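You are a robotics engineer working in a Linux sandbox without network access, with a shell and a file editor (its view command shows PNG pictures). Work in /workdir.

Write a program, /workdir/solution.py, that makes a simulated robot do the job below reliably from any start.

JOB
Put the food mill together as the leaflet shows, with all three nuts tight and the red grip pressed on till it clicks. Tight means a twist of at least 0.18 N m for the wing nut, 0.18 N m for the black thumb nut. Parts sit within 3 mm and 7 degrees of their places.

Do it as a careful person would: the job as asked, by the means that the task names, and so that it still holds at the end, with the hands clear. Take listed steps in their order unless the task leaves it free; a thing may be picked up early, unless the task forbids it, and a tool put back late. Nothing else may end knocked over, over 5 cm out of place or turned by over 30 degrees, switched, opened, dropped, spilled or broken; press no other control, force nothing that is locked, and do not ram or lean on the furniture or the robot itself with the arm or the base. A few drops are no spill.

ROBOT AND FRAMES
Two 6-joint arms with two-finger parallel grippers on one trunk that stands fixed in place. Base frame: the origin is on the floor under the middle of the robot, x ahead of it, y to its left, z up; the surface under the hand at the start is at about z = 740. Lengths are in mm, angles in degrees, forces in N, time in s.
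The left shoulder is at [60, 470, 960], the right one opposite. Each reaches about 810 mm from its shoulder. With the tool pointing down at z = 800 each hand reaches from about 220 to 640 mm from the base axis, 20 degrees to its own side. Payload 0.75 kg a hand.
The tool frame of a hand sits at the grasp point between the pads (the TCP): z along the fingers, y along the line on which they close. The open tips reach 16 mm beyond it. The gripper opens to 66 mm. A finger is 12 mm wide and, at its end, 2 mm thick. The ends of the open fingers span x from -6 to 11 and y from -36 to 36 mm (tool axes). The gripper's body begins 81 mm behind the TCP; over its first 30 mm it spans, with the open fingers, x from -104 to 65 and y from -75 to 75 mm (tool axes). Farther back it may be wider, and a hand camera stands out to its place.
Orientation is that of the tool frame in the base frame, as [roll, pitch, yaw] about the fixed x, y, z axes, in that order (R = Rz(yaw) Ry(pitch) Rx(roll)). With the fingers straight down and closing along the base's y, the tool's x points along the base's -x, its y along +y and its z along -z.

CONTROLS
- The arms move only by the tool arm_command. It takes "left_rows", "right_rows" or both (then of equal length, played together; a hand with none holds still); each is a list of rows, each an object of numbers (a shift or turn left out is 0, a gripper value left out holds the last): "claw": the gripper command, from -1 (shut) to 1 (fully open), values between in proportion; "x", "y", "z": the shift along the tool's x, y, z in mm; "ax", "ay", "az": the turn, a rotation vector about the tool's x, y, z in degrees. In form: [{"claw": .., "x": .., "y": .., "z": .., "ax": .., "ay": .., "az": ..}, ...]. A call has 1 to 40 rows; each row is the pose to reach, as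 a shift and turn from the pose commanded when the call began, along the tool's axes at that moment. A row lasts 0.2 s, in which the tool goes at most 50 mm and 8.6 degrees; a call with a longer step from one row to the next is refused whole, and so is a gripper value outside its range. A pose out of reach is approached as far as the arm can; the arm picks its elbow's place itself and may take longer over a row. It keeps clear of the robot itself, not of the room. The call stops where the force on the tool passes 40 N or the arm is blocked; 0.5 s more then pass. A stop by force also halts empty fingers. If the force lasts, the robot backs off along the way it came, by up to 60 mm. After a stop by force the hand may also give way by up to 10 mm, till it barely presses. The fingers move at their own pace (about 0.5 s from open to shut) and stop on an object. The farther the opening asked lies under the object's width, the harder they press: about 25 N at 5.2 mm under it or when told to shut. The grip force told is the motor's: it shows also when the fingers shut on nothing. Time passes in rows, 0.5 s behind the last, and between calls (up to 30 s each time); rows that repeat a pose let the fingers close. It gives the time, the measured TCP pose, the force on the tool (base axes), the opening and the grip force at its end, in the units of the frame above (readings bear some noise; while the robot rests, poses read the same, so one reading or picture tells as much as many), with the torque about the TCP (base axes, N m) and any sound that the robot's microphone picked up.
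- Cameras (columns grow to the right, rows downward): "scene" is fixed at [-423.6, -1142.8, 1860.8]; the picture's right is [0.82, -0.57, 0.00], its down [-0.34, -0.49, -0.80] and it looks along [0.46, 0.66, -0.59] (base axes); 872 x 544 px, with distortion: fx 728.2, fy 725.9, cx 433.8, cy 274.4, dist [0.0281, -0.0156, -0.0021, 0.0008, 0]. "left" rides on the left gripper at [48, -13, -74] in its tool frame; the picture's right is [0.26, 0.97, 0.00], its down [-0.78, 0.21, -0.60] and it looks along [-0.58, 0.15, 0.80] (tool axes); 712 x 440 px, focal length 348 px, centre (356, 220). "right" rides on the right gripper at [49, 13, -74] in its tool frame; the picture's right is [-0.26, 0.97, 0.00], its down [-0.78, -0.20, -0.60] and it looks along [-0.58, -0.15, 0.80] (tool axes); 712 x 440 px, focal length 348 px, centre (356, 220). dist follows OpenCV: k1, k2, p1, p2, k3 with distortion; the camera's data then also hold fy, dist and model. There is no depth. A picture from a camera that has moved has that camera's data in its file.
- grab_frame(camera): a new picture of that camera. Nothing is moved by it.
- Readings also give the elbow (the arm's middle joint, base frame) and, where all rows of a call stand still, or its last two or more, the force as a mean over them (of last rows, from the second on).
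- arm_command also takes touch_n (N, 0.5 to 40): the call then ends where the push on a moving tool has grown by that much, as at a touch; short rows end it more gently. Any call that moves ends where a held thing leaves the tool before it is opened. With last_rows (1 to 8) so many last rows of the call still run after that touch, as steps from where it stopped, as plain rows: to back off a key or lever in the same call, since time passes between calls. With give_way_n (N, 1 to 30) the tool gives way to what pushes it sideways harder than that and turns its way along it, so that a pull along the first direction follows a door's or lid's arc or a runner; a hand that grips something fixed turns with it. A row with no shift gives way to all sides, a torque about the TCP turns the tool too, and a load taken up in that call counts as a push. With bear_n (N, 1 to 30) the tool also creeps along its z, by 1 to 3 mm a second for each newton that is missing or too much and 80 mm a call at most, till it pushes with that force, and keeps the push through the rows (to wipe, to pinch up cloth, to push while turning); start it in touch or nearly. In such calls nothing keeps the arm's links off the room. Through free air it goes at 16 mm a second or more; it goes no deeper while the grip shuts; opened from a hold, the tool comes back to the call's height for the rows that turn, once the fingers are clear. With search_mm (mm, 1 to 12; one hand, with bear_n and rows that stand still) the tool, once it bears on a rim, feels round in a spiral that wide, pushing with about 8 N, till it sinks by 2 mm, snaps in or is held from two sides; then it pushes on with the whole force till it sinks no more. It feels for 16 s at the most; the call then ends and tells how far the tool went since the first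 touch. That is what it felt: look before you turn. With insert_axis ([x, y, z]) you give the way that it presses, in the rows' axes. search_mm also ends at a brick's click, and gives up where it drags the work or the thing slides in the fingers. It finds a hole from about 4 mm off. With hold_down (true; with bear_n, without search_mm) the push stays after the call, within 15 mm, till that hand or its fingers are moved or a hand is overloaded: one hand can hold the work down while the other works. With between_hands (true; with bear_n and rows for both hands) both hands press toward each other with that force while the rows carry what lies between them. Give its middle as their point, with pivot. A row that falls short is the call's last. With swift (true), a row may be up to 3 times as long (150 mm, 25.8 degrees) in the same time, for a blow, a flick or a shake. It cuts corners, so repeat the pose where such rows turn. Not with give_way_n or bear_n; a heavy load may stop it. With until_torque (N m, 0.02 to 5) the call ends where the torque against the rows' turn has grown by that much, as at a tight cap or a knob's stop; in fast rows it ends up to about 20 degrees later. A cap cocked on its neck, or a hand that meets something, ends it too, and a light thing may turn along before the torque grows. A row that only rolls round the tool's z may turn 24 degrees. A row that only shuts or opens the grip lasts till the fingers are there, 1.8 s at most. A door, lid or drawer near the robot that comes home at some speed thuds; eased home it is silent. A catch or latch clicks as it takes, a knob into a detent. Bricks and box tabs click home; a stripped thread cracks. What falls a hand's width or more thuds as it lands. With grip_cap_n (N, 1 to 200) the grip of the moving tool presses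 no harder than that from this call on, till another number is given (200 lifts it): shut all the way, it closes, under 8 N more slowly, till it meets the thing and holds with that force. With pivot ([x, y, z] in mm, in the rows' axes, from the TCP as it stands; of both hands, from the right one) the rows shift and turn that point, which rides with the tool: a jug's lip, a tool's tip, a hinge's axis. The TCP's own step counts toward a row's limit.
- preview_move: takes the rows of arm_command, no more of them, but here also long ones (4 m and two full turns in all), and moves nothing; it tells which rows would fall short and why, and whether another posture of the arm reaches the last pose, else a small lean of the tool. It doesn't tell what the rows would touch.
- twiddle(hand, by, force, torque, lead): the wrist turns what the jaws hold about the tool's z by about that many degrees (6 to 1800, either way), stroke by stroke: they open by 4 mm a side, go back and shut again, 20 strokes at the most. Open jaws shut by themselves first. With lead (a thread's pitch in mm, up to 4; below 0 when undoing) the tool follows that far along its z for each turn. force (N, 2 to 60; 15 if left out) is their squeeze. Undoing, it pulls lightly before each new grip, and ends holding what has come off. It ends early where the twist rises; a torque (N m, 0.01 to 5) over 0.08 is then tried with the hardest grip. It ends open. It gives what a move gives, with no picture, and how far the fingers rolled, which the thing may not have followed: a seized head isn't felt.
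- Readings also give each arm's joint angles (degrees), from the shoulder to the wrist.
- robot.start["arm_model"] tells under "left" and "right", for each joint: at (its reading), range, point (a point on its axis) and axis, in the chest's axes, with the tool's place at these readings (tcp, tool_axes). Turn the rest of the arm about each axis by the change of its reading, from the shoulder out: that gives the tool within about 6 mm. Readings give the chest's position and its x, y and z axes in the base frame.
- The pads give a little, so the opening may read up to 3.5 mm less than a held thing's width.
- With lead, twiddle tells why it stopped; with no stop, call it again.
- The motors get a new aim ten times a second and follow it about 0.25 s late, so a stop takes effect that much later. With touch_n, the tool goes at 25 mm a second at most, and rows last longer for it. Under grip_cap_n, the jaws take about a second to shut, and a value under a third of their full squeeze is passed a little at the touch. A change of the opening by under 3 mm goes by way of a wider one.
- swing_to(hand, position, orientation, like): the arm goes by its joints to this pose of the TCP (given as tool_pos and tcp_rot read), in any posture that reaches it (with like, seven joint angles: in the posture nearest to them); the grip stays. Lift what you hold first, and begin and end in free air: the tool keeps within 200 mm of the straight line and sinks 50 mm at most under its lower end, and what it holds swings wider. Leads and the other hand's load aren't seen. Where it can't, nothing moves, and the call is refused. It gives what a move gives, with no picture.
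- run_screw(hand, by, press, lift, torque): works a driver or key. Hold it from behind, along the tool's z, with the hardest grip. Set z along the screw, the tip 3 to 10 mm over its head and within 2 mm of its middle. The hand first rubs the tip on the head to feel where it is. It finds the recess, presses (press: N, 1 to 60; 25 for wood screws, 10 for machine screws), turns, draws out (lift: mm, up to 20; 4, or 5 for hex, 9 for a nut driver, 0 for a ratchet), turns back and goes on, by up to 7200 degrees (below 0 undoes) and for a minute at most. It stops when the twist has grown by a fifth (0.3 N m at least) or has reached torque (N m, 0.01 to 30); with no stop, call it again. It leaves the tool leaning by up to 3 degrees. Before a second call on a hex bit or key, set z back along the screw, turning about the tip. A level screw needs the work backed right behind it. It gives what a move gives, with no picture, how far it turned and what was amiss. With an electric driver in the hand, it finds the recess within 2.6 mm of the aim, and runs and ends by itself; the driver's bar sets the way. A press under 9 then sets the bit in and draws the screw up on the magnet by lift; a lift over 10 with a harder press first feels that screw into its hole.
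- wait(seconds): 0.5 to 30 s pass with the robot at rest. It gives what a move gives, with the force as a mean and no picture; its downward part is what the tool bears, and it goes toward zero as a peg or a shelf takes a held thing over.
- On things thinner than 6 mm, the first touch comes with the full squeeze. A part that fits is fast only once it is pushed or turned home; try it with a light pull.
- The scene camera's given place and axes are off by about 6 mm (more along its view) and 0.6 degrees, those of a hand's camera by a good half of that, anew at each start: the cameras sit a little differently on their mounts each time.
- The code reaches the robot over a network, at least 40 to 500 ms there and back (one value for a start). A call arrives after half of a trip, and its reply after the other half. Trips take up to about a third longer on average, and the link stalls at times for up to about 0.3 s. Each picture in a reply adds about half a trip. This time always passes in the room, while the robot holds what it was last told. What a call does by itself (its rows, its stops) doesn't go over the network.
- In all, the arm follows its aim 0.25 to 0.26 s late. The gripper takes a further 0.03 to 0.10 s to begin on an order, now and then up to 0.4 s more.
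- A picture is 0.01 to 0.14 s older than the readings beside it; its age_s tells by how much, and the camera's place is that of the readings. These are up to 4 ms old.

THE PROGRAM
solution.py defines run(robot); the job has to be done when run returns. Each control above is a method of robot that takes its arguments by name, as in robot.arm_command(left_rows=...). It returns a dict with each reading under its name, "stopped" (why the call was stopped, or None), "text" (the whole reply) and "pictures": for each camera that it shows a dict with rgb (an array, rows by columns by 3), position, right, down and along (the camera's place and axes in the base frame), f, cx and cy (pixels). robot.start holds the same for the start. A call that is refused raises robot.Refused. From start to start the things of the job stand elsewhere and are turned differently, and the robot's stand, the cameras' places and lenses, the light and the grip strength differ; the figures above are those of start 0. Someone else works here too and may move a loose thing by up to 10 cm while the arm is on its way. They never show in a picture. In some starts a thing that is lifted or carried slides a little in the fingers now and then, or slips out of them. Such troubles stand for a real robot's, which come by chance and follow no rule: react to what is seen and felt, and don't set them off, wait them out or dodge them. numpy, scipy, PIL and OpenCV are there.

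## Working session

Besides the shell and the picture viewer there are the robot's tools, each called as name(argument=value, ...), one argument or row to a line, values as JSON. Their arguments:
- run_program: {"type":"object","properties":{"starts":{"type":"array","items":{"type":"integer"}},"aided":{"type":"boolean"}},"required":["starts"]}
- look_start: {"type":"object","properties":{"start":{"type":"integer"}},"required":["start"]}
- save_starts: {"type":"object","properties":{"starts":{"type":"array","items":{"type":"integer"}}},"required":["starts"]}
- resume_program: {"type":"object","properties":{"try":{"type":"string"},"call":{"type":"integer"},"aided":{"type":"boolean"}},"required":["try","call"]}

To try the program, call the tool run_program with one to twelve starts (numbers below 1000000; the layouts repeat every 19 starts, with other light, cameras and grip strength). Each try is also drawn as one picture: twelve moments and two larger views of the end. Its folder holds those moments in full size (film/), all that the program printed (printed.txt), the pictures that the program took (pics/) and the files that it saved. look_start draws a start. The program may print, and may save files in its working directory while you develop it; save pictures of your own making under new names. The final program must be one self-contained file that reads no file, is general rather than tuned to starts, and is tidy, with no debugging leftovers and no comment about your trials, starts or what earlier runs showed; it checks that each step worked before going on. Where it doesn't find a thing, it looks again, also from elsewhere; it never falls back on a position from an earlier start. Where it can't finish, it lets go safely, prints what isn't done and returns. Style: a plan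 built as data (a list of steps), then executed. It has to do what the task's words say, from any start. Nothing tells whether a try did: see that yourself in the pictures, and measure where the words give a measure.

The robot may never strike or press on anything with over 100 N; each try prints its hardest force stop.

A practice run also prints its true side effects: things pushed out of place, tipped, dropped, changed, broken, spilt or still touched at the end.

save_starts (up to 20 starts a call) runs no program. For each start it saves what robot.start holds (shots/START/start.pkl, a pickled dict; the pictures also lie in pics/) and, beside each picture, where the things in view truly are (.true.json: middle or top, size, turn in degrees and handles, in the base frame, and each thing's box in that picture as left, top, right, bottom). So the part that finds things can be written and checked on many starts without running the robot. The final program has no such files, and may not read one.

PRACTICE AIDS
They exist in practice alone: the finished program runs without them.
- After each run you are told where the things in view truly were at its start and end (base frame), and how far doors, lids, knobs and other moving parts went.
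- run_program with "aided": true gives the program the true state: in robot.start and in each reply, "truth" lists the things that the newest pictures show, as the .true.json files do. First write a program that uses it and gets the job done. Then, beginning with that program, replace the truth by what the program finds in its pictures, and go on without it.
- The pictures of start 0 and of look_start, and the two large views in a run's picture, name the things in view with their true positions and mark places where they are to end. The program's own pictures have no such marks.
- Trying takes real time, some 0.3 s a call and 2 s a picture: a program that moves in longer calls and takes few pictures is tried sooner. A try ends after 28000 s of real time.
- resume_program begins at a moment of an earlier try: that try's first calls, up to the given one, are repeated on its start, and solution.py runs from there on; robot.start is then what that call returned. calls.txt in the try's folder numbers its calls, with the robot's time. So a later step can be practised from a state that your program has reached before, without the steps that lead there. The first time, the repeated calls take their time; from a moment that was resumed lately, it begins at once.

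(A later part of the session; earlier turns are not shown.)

run_program(
  starts=[200,201,202,203,204,205,206,207,208,209,210,211],
)

```text
start 200: the program ran to its end; ended at 1408 s after 710 calls; force stops 0; side effects: none; picture: runs/045_start200/film.png
truly, at the start (base frame, mm): food mill hopper middle [511.0, 14.0, 806.0], turned -91.0 degrees; sieve disc middle [381.0, 336.0, 758.0], turned 93.0 degrees; mill paddle middle [501.0, 247.0, 800.0], turned 176.0 degrees; spacer sleeve middle [341.0, 2.0, 761.0], turned -142.0 degrees; bridge bar middle [457.0, -338.0, 753.0], turned -173.0 degrees; mill crank middle [338.0, -170.0, 757.0], turned 108.0 degrees; wing nut middle [415.0, -403.0, 748.0], turned -21.0 degrees; wing nut middle [478.0, -141.0, 748.0], turned 83.0 degrees; black thumb nut middle [497.0, -437.0, 748.0], turned 64.0 degrees; red crank grip middle [535.0, -154.0, 759.0], turned 108.0 degrees; blue drying board middle [506.0, -270.0, 744.0], turned -90.0 degrees
truly, at the end (base frame, mm): food mill hopper middle [437.0, 35.0, 806.0], turned -96.0 degrees; sieve disc middle [397.0, 39.0, 794.0], turned 58.0 degrees; mill paddle middle [397.0, 39.0, 838.0], turned 29.0 degrees; spacer sleeve middle [398.0, 39.0, 830.0], turned 118.0 degrees; bridge bar middle [398.0, 39.0, 856.0], turned 83.0 degrees; mill crank middle [417.0, 11.0, 876.0], turned -55.0 degrees; wing nut middle [410.0, 144.0, 868.0], turned -115.0 degrees; wing nut middle [386.0, -66.0, 868.0], turned 174.0 degrees; black thumb nut middle [398.0, 39.0, 886.0], turned -80.0 degrees; red crank grip middle [436.0, -17.0, 891.0], turned 125.0 degrees
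The food mill is put together.

start 201: the program ran to its end; ended at 1457 s after 714 calls; force stops 0; side effects: none; picture: runs/045_start201/film.png
truly, at the start (base frame, mm): food mill hopper middle [514.0, 89.0, 806.0], turned 180.0 degrees; sieve disc middle [381.0, 422.0, 758.0], turned 146.0 degrees; mill paddle middle [606.0, 292.0, 800.0], turned -85.0 degrees; spacer sleeve middle [504.0, 543.0, 761.0], turned 112.0 degrees; bridge bar middle [395.0, -260.0, 753.0], turned 24.0 degrees; mill crank middle [609.0, -191.0, 761.0], turned 81.0 degrees; wing nut middle [294.0, -35.0, 748.0], turned -155.0 degrees; wing nut middle [404.0, -103.0, 757.0], turned 132.0 degrees; black thumb nut middle [581.0, -329.0, 748.0], turned -102.0 degrees; red crank grip middle [325.0, -96.0, 768.0], turned -128.0 degrees; blue drying board middle [456.0, 370.0, 753.0], turned -90.0 degrees; blue drying board middle [456.0, -170.0, 744.0], turned -90.0 degrees
truly, at the end (base frame, mm): food mill hopper middle [445.0, 65.0, 806.0], turned -138.0 degrees; sieve disc middle [418.0, 94.0, 794.0], turned 98.0 degrees; mill paddle middle [419.0, 94.0, 838.0], turned -79.0 degrees; bridge bar middle [419.0, 93.0, 856.0], turned -138.0 degrees; mill crank middle [386.0, 85.0, 876.0], turned -164.0 degrees; wing nut middle [497.0, 165.0, 868.0], turned -82.0 degrees; wing nut middle [340.0, 23.0, 868.0], turned -166.0 degrees; black thumb nut middle [418.0, 94.0, 886.0], turned -76.0 degrees; red crank grip middle [353.0, 75.0, 891.0], turned -132.0 degrees; blue drying board middle [456.0, 370.0, 753.0], turned -90.0 degrees
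The food mill is put together.

start 202: the program ran to its end; ended at 1376 s after 648 calls; force stops 0; side effects: none; picture: runs/045_start202/film.png
truly, at the start (base frame, mm): food mill hopper middle [439.0, 154.0, 806.0], turned -92.0 degrees; sieve disc middle [314.0, 368.0, 758.0], turned 9.0 degrees; mill paddle middle [565.0, 440.0, 800.0], turned 32.0 degrees; spacer sleeve middle [421.0, 452.0, 770.0], turned 13.0 degrees; bridge bar middle [423.0, -270.0, 750.0], turned -111.0 degrees; mill crank middle [408.0, -3.0, 759.0], turned -168.0 degrees; wing nut middle [486.0, -64.0, 757.0], turned -93.0 degrees; wing nut middle [589.0, -190.0, 757.0], turned -77.0 degrees; black thumb nut middle [280.0, -19.0, 748.0], turned -109.0 degrees; red crank grip middle [283.0, -96.0, 759.0], turned -37.0 degrees; blue drying board middle [472.0, -118.0, 744.0], turned -93.0 degrees
truly, at the end (base frame, mm): food mill hopper middle [384.0, 136.0, 806.0], turned -88.0 degrees; sieve disc middle [345.0, 135.0, 794.0], turned -19.0 degrees; mill paddle middle [345.0, 135.0, 838.0], turned -55.0 degrees; spacer sleeve middle [345.0, 135.0, 830.0], turned -94.0 degrees; bridge bar middle [346.0, 134.0, 856.0], turned 92.0 degrees; mill crank middle [367.0, 109.0, 876.0], turned -50.0 degrees; wing nut middle [349.0, 28.0, 868.0], turned 178.0 degrees; wing nut middle [341.0, 240.0, 868.0], turned -118.0 degrees; black thumb nut middle [345.0, 134.0, 886.0], turned 123.0 degrees; red crank grip middle [389.0, 82.0, 891.0], turned -4.0 degrees; blue drying board middle [457.0, 417.0, 753.0], turned -95.0 degrees
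set the crank on the square: something slipped out of the right hand
The food mill is put together.

start 203: the program ran to its end; ended at 1260 s after 611 calls; force stops 0; side effects: none; picture: runs/045_start203/film.png
truly, at the start (base frame, mm): food mill hopper middle [460.0, 8.0, 806.0], turned -95.0 degrees; sieve disc middle [280.0, 225.0, 758.0], turned -69.0 degrees; mill paddle middle [376.0, 414.0, 792.0], turned -151.0 degrees; bridge bar middle [536.0, -440.0, 744.0], turned 24.0 degrees; mill crank middle [279.0, 2.0, 752.0], turned 103.0 degrees; wing nut middle [393.0, -277.0, 757.0], turned -59.0 degrees; wing nut middle [651.0, -314.0, 748.0], turned -83.0 degrees; black thumb nut middle [648.0, -256.0, 748.0], turned -58.0 degrees; red crank grip middle [270.0, -131.0, 759.0], turned 17.0 degrees; blue drying board middle [456.0, -270.0, 744.0], turned -90.0 degrees; blue drying board middle [443.0, 269.0, 753.0], turned -92.0 degrees
truly, at the end (base frame, mm): food mill hopper middle [427.0, 30.0, 806.0], turned -102.0 degrees; sieve disc middle [388.0, 39.0, 794.0], turned -37.0 degrees; mill paddle middle [390.0, 38.0, 838.0], turned -159.0 degrees; spacer sleeve middle [390.0, 38.0, 830.0], turned 99.0 degrees; bridge bar middle [389.0, 38.0, 856.0], turned 78.0 degrees; mill crank middle [405.0, 7.0, 875.0], turned -63.0 degrees; wing nut middle [411.0, 142.0, 868.0], turned -167.0 degrees; wing nut middle [368.0, -66.0, 868.0], turned -76.0 degrees; black thumb nut middle [390.0, 36.0, 887.0], turned -97.0 degrees; red crank grip middle [421.0, -25.0, 889.0], turned -32.0 degrees; blue drying board middle [443.0, 269.0, 753.0], turned -92.0 degrees; blue drying board middle [456.0, -270.0, 744.0], turned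 -90.0 degrees
screw on the second wing nut: something slipped out of the left hand
set the crank on the square: the crank has moved
The food mill is put together.

start 204: the program ran to its end; ended at 1228 s after 585 calls; force stops 0; side effects: none; picture: runs/045_start204/film.png
truly, at the start (base frame, mm): food mill hopper middle [445.0, 93.0, 806.0], turned -90.0 degrees; sieve disc middle [337.0, 364.0, 758.0], turned -94.0 degrees; mill paddle middle [586.0, 300.0, 800.0], turned -59.0 degrees; spacer sleeve middle [472.0, 446.0, 770.0], turned -39.0 degrees; bridge bar middle [619.0, -267.0, 753.0], turned 156.0 degrees; mill crank middle [321.0, -83.0, 759.0], turned -1.0 degrees; wing nut middle [369.0, -218.0, 757.0], turned 115.0 degrees; wing nut middle [552.0, -61.0, 752.0], turned 89.0 degrees; black thumb nut middle [515.0, -159.0, 757.0], turned 162.0 degrees; red crank grip middle [408.0, -108.0, 768.0], turned -169.0 degrees; blue drying board middle [483.0, -173.0, 744.0], turned -91.0 degrees; blue drying board middle [461.0, 358.0, 753.0], turned -88.0 degrees
truly, at the end (base frame, mm): food mill hopper middle [408.0, 89.0, 806.0], turned -87.0 degrees; sieve disc middle [369.0, 88.0, 794.0], turned -117.0 degrees; mill paddle middle [370.0, 87.0, 838.0], turned -142.0 degrees; spacer sleeve middle [369.0, 87.0, 830.0], turned -175.0 degrees; bridge bar middle [370.0, 88.0, 856.0], turned -87.0 degrees; mill crank middle [393.0, 62.0, 876.0], turned -47.0 degrees; wing nut middle [364.0, 193.0, 868.0], turned 35.0 degrees; wing nut middle [375.0, -19.0, 868.0], turned -29.0 degrees; black thumb nut middle [370.0, 87.0, 886.0], turned 2.0 degrees; red crank grip middle [417.0, 37.0, 890.0], turned -138.0 degrees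; blue drying board middle [461.0, 358.0, 753.0], turned -88.0 degrees
The food mill is put together.

start 205: the program ran to its end; ended at 1357 s after 684 calls; force stops 0; side effects: none; picture: runs/045_start205/film.png
truly, at the start (base frame, mm): food mill hopper middle [476.0, 150.0, 806.0], turned -90.0 degrees; sieve disc middle [322.0, 369.0, 758.0], turned -149.0 degrees; mill paddle middle [573.0, 432.0, 800.0], turned 132.0 degrees; spacer sleeve middle [446.0, 292.0, 761.0], turned 89.0 degrees; bridge bar middle [549.0, -232.0, 752.0], turned -150.0 degrees; mill crank middle [541.0, -20.0, 761.0], turned 46.0 degrees; wing nut middle [401.0, -285.0, 748.0], turned -101.0 degrees; wing nut middle [331.0, -16.0, 757.0], turned -43.0 degrees; black thumb nut middle [378.0, -18.0, 757.0], turned -180.0 degrees; red crank grip middle [280.0, 48.0, 759.0], turned -133.0 degrees; blue drying board middle [456.0, -120.0, 744.0], turned -90.0 degrees; blue drying board middle [456.0, 420.0, 753.0], turned -90.0 degrees
truly, at the end (base frame, mm): food mill hopper middle [394.0, 88.0, 806.0], turned -90.0 degrees; sieve disc middle [354.0, 88.0, 794.0], turned 165.0 degrees; mill paddle middle [354.0, 88.0, 838.0], turned -52.0 degrees; spacer sleeve middle [353.0, 88.0, 830.0], turned -35.0 degrees; bridge bar middle [355.0, 89.0, 856.0], turned -90.0 degrees; mill crank middle [377.0, 64.0, 876.0], turned -47.0 degrees; wing nut middle [355.0, -18.0, 868.0], turned -178.0 degrees; wing nut middle [355.0, 194.0, 868.0], turned -173.0 degrees; black thumb nut middle [354.0, 88.0, 887.0], turned 96.0 degrees; red crank grip middle [401.0, 39.0, 891.0], turned 157.0 degrees; blue drying board middle [456.0, 420.0, 753.0], turned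 -90.0 degrees
The food mill is put together.

start 206: the program ran to its end; ended at 1279 s after 628 calls; force stops 0; side effects: none; picture: runs/045_start206/film.png
truly, at the start (base frame, mm): food mill hopper middle [526.0, 0.0, 806.0], turned -90.0 degrees; sieve disc middle [430.0, 192.0, 758.0], turned -14.0 degrees; mill paddle middle [532.0, 445.0, 791.0], turned 176.0 degrees; spacer sleeve middle [605.0, 351.0, 770.0], turned -106.0 degrees; bridge bar middle [520.0, -337.0, 753.0], turned -3.0 degrees; mill crank middle [551.0, -237.0, 761.0], turned -91.0 degrees; wing nut middle [364.0, -55.0, 748.0], turned 100.0 degrees; wing nut middle [669.0, -185.0, 757.0], turned -85.0 degrees; black thumb nut middle [590.0, -456.0, 748.0], turned 14.0 degrees; red crank grip middle [413.0, -260.0, 768.0], turned 120.0 degrees; blue drying board middle [506.0, 270.0, 753.0], turned -90.0 degrees; blue drying board middle [524.0, -267.0, 744.0], turned -93.0 degrees
truly, at the end (base frame, mm): food mill hopper middle [440.0, -38.0, 806.0], turned -89.0 degrees; sieve disc middle [401.0, -39.0, 794.0], turned 167.0 degrees; mill paddle middle [401.0, -38.0, 838.0], turned -34.0 degrees; spacer sleeve middle [401.0, -38.0, 830.0], turned 42.0 degrees; bridge bar middle [401.0, -38.0, 856.0], turned 91.0 degrees; mill crank middle [418.0, -8.0, 875.0], turned 61.0 degrees; wing nut middle [403.0, -145.0, 868.0], turned 138.0 degrees; wing nut middle [399.0, 67.0, 868.0], turned -60.0 degrees; black thumb nut middle [402.0, -37.0, 887.0], turned 132.0 degrees; red crank grip middle [435.0, 23.0, 889.0], turned -176.0 degrees
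The food mill is put together.

start 207: the program ran to its end; ended at 1246 s after 602 calls; force stops 0; side effects: none; picture: runs/045_start207/film.png
truly, at the start (base frame, mm): food mill hopper middle [476.0, 50.0, 806.0], turned -90.0 degrees; sieve disc middle [453.0, 276.0, 758.0], turned -135.0 degrees; mill paddle middle [587.0, 258.0, 800.0], turned 179.0 degrees; spacer sleeve middle [321.0, 472.0, 761.0], turned -39.0 degrees; bridge bar middle [570.0, -323.0, 752.0], turned 98.0 degrees; mill crank middle [386.0, -181.0, 761.0], turned -99.0 degrees; wing nut middle [556.0, -121.0, 757.0], turned 1.0 degrees; wing nut middle [503.0, -79.0, 746.0], turned -3.0 degrees; black thumb nut middle [433.0, -115.0, 757.0], turned 20.0 degrees; red crank grip middle [474.0, -394.0, 759.0], turned -89.0 degrees; blue drying board middle [479.0, 306.0, 753.0], turned -91.0 degrees; blue drying board middle [468.0, -204.0, 744.0], turned -87.0 degrees
truly, at the end (base frame, mm): food mill hopper middle [385.0, 47.0, 806.0], turned -95.0 degrees; sieve disc middle [346.0, 50.0, 794.0], turned -172.0 degrees; mill paddle middle [346.0, 50.0, 838.0], turned -154.0 degrees; spacer sleeve middle [347.0, 51.0, 830.0], turned 3.0 degrees; bridge bar middle [347.0, 51.0, 856.0], turned -95.0 degrees; mill crank middle [364.0, 21.0, 876.0], turned -59.0 degrees; wing nut middle [355.0, 156.0, 868.0], turned -17.0 degrees; wing nut middle [337.0, -55.0, 868.0], turned -47.0 degrees; black thumb nut middle [347.0, 50.0, 886.0], turned 15.0 degrees; red crank grip middle [381.0, -8.0, 891.0], turned -55.0 degrees; blue drying board middle [479.0, 306.0, 753.0], turned -91.0 degrees
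The food mill is put together.

start 208: the program ran to its end; ended at 1369 s after 664 calls; force stops 0; side effects: none; picture: runs/045_start208/film.png
truly, at the start (base frame, mm): food mill hopper middle [524.0, 49.0, 806.0], turned 89.0 degrees; sieve disc middle [308.0, 268.0, 758.0], turned -152.0 degrees; mill paddle middle [516.0, 457.0, 792.0], turned -111.0 degrees; spacer sleeve middle [375.0, 399.0, 770.0], turned -17.0 degrees; bridge bar middle [498.0, -402.0, 744.0], turned 150.0 degrees; mill crank middle [326.0, -13.0, 752.0], turned -96.0 degrees; wing nut middle [347.0, -158.0, 757.0], turned 121.0 degrees; wing nut middle [387.0, -273.0, 757.0], turned 140.0 degrees; black thumb nut middle [412.0, -104.0, 757.0], turned 4.0 degrees; red crank grip middle [321.0, 96.0, 759.0], turned -172.0 degrees; blue drying board middle [461.0, 314.0, 753.0], turned -93.0 degrees; blue drying board middle [485.0, -201.0, 744.0], turned -88.0 degrees
truly, at the end (base frame, mm): food mill hopper middle [322.0, 46.0, 806.0], turned 87.0 degrees; sieve disc middle [360.0, 44.0, 794.0], turned -155.0 degrees; mill paddle middle [361.0, 43.0, 838.0], turned -148.0 degrees; spacer sleeve middle [361.0, 43.0, 830.0], turned -27.0 degrees; bridge bar middle [361.0, 44.0, 856.0], turned -94.0 degrees; mill crank middle [381.0, 16.0, 876.0], turned -54.0 degrees; wing nut middle [367.0, 150.0, 868.0], turned 25.0 degrees; wing nut middle [355.0, -62.0, 868.0], turned 118.0 degrees; black thumb nut middle [361.0, 43.0, 886.0], turned -92.0 degrees; red crank grip middle [401.0, -12.0, 891.0], turned -167.0 degrees; blue drying board middle [461.0, 314.0, 753.0], turned -93.0 degrees
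The food mill is put together.

start 209: the program ran to its end; ended at 1386 s after 645 calls; force stops 0; side effects: none; picture: runs/045_start209/film.png
truly, at the start (base frame, mm): food mill hopper middle [420.0, 100.0, 806.0], turned -93.0 degrees; sieve disc middle [290.0, 323.0, 758.0], turned 27.0 degrees; mill paddle middle [465.0, 413.0, 800.0], turned 11.0 degrees; spacer sleeve middle [352.0, 427.0, 770.0], turned 28.0 degrees; bridge bar middle [334.0, -300.0, 751.0], turned -55.0 degrees; mill crank middle [332.0, -114.0, 761.0], turned 148.0 degrees; wing nut middle [564.0, -270.0, 749.0], turned 145.0 degrees; wing nut middle [265.0, -67.0, 757.0], turned 90.0 degrees; black thumb nut middle [452.0, -165.0, 757.0], turned 29.0 degrees; red crank grip middle [537.0, -69.0, 768.0], turned 115.0 degrees; blue drying board middle [398.0, -163.0, 744.0], turned -89.0 degrees
truly, at the end (base frame, mm): food mill hopper middle [421.0, 102.0, 806.0], turned -94.0 degrees; sieve disc middle [383.0, 105.0, 794.0], turned 9.0 degrees; mill paddle middle [382.0, 106.0, 838.0], turned 104.0 degrees; spacer sleeve middle [382.0, 106.0, 830.0], turned 164.0 degrees; bridge bar middle [383.0, 106.0, 856.0], turned 86.0 degrees; mill crank middle [350.0, 95.0, 876.0], turned -161.0 degrees; wing nut middle [391.0, 211.0, 868.0], turned 31.0 degrees; black thumb nut middle [382.0, 105.0, 886.0], turned 8.0 degrees; red crank grip middle [318.0, 83.0, 891.0], turned 137.0 degrees; blue drying board middle [406.0, 370.0, 753.0], turned -90.0 degrees
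set the crank on the square: something slipped out of the right hand
The food mill is put together.

start 210: the program ran to its end; ended at 1292 s after 618 calls; force stops 0; side effects: none; picture: runs/045_start210/film.png
truly, at the start (base frame, mm): food mill hopper middle [483.0, 18.0, 806.0], turned -86.0 degrees; sieve disc middle [318.0, 280.0, 758.0], turned 105.0 degrees; mill paddle middle [602.0, 234.0, 800.0], turned -50.0 degrees; spacer sleeve middle [426.0, 401.0, 751.0], turned 2.0 degrees; bridge bar middle [488.0, -478.0, 744.0], turned -4.0 degrees; mill crank middle [312.0, -192.0, 761.0], turned -151.0 degrees; wing nut middle [494.0, -152.0, 752.0], turned 91.0 degrees; wing nut middle [492.0, -255.0, 757.0], turned 166.0 degrees; black thumb nut middle [280.0, -54.0, 748.0], turned 17.0 degrees; red crank grip middle [436.0, -267.0, 768.0], turned 95.0 degrees; blue drying board middle [456.0, 270.0, 753.0], turned -90.0 degrees; blue drying board middle [463.0, -266.0, 744.0], turned -88.0 degrees
truly, at the end (base frame, mm): food mill hopper middle [441.0, 22.0, 806.0], turned -93.0 degrees; sieve disc middle [403.0, 23.0, 794.0], turned 87.0 degrees; mill paddle middle [402.0, 23.0, 838.0], turned -9.0 degrees; spacer sleeve middle [402.0, 23.0, 830.0], turned -171.0 degrees; bridge bar middle [403.0, 24.0, 856.0], turned -93.0 degrees; mill crank middle [368.0, 25.0, 876.0], turned 176.0 degrees; wing nut middle [408.0, 130.0, 868.0], turned 1.0 degrees; wing nut middle [396.0, -82.0, 868.0], turned 160.0 degrees; black thumb nut middle [402.0, 23.0, 886.0], turned -31.0 degrees; red crank grip middle [334.0, 27.0, 891.0], turned 123.0 degrees; blue drying board middle [456.0, 270.0, 753.0], turned -90.0 degrees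; blue drying board middle [463.0, -266.0, 744.0], turned -88.0 degrees
The food mill is put together.

start 211: the program ran to its end; ended at 1433 s after 729 calls; force stops 0; side effects: none; picture: runs/045_start211/film.png
truly, at the start (base frame, mm): food mill hopper middle [400.0, 34.0, 806.0], turned 88.0 degrees; sieve disc middle [363.0, 384.0, 758.0], turned -118.0 degrees; mill paddle middle [538.0, 241.0, 800.0], turned 93.0 degrees; bridge bar middle [486.0, -397.0, 744.0], turned 18.0 degrees; mill crank middle [418.0, -290.0, 761.0], turned 3.0 degrees; wing nut middle [431.0, -91.0, 746.0], turned 173.0 degrees; wing nut middle [368.0, -150.0, 757.0], turned 99.0 degrees; black thumb nut middle [375.0, -207.0, 757.0], turned 10.0 degrees; red crank grip middle [314.0, -307.0, 768.0], turned -173.0 degrees; blue drying board middle [448.0, -216.0, 744.0], turned -92.0 degrees
truly, at the end (base frame, mm): food mill hopper middle [326.0, 59.0, 806.0], turned 86.0 degrees; sieve disc middle [364.0, 55.0, 794.0], turned -163.0 degrees; mill paddle middle [364.0, 54.0, 838.0], turned -64.0 degrees; spacer sleeve middle [364.0, 55.0, 830.0], turned 23.0 degrees; bridge bar middle [364.0, 55.0, 856.0], turned -94.0 degrees; mill crank middle [381.0, 26.0, 876.0], turned -59.0 degrees; wing nut middle [357.0, -50.0, 868.0], turned 119.0 degrees; wing nut middle [372.0, 162.0, 868.0], turned 117.0 degrees; black thumb nut middle [364.0, 54.0, 886.0], turned 136.0 degrees; red crank grip middle [398.0, -4.0, 891.0], turned -83.0 degrees; blue drying board middle [491.0, 321.0, 753.0], turned -79.0 degrees
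set the crank on the square: the crank has moved
The food mill is put together.
```

```bash
cd /workdir; cmp solution.py data/solution_044.py && cmp solution.py runs/045_start211/solution.py && echo same; grep -n "truth\|open(\|pickle\|TODO" solution.py; grep -v "put together" runs/04[45]_start*/printed.txt | cut -c6-; cat > /tmp/sheet5.py <<'EOF'
import glob,cv2,json,numpy as np
rows=[]
for r,c,win in (('045_start201',(418,94,825),(120,600,30,200)),('045_start209',(375,0,868),(60,650,30,260))):
    ps=sorted(glob.glob(f'/workdir/runs/{r}/pics/*.png'),key=lambda p:int(p.split('/')[-1].split('_')[0]))
    cand=[]
    for p in ps[len(ps)//2:]:
        j=json.load(open(p[:-4]+'.json')); d=np.array(c)-j['position']; z=d@j['along']
        if z<50: continue
        u,v=j['cx']+j['f']*(d@j['right'])/z,j['cy']+j['f']*(d@j['down'])/z
        if win[0]<u<win[1] and win[2]<v<win[3] and np.linalg.norm(d)<330: cand.append((p,u,v))
    ims=[]
    for p,u,v in cand[-6:]:
        im=cv2.getRectSubPix(cv2.imread(p),(170,170),(float(u),float(v))); im=cv2.resize(im,None,fx=1.5,fy=1.5,interpolation=cv2.INTER_CUBIC)
        cv2.putText(im,r[-3:]+' '+p.split('/')[-1][:-4],(6,20),0,.55,(0,255,255),2); ims.append(im)
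    rows.append(np.hstack(ims))
cv2.imwrite('/tmp/a.png',np.vstack(rows))
EOF
python /tmp/sheet5.py
```

```text
same
044_start190/printed.txt:lay the disc in the hopper: the disc is gone from the fingers
044_start190/printed.txt:lay the disc in the hopper: something slipped out of the left hand
044_start190/printed.txt:set the crank on the square: the crank does not sit in its place
044_start193/printed.txt:screw on the second wing nut: the second wing nut does not sit in its place
044_start193/printed.txt:screw on the thumb nut: the fingers slip on the thumb nut
044_start197/printed.txt:screw on the second wing nut: something slipped out of the left hand
044_start198/printed.txt:lay the bar over shaft and studs: the bar has moved
044_start199/printed.txt:set the crank on the square: the crank did not go on to its seat
044_start199/printed.txt:set the crank on the square: something slipped out of the right hand
045_start202/printed.txt:set the crank on the square: something slipped out of the right hand
045_start203/printed.txt:screw on the second wing nut: something slipped out of the left hand
045_start203/printed.txt:set the crank on the square: the crank has moved
045_start209/printed.txt:set the crank on the square: something slipped out of the right hand
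045_start211/printed.txt:set the crank on the square: the crank has moved
```

View /tmp/a.png

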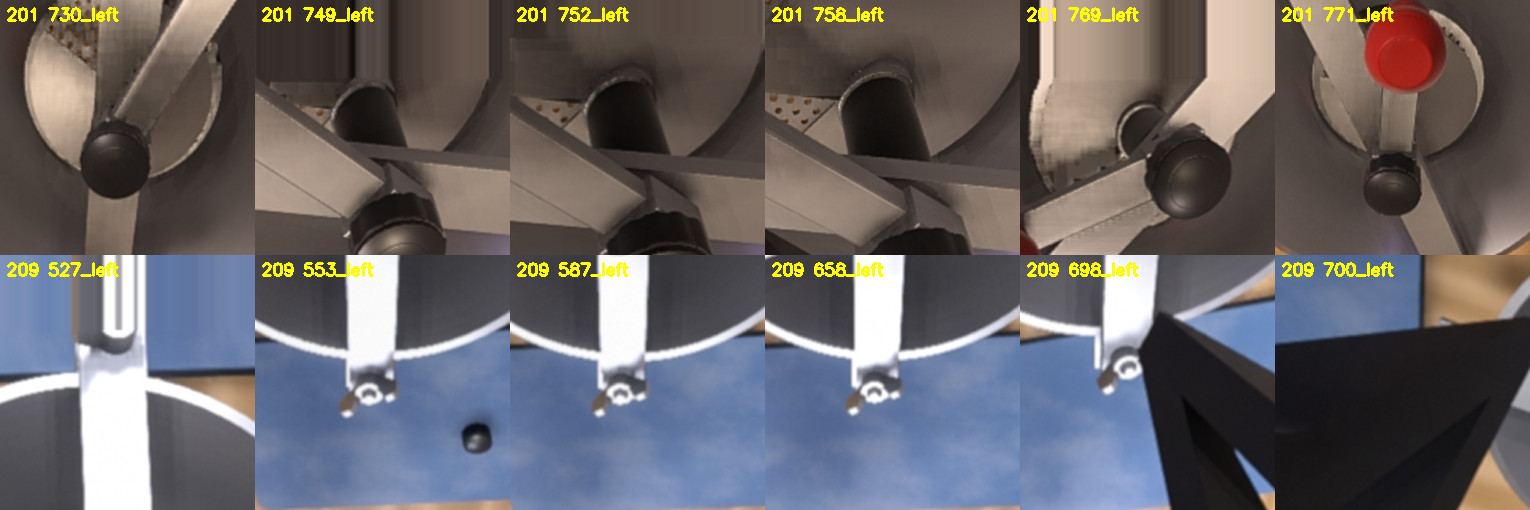

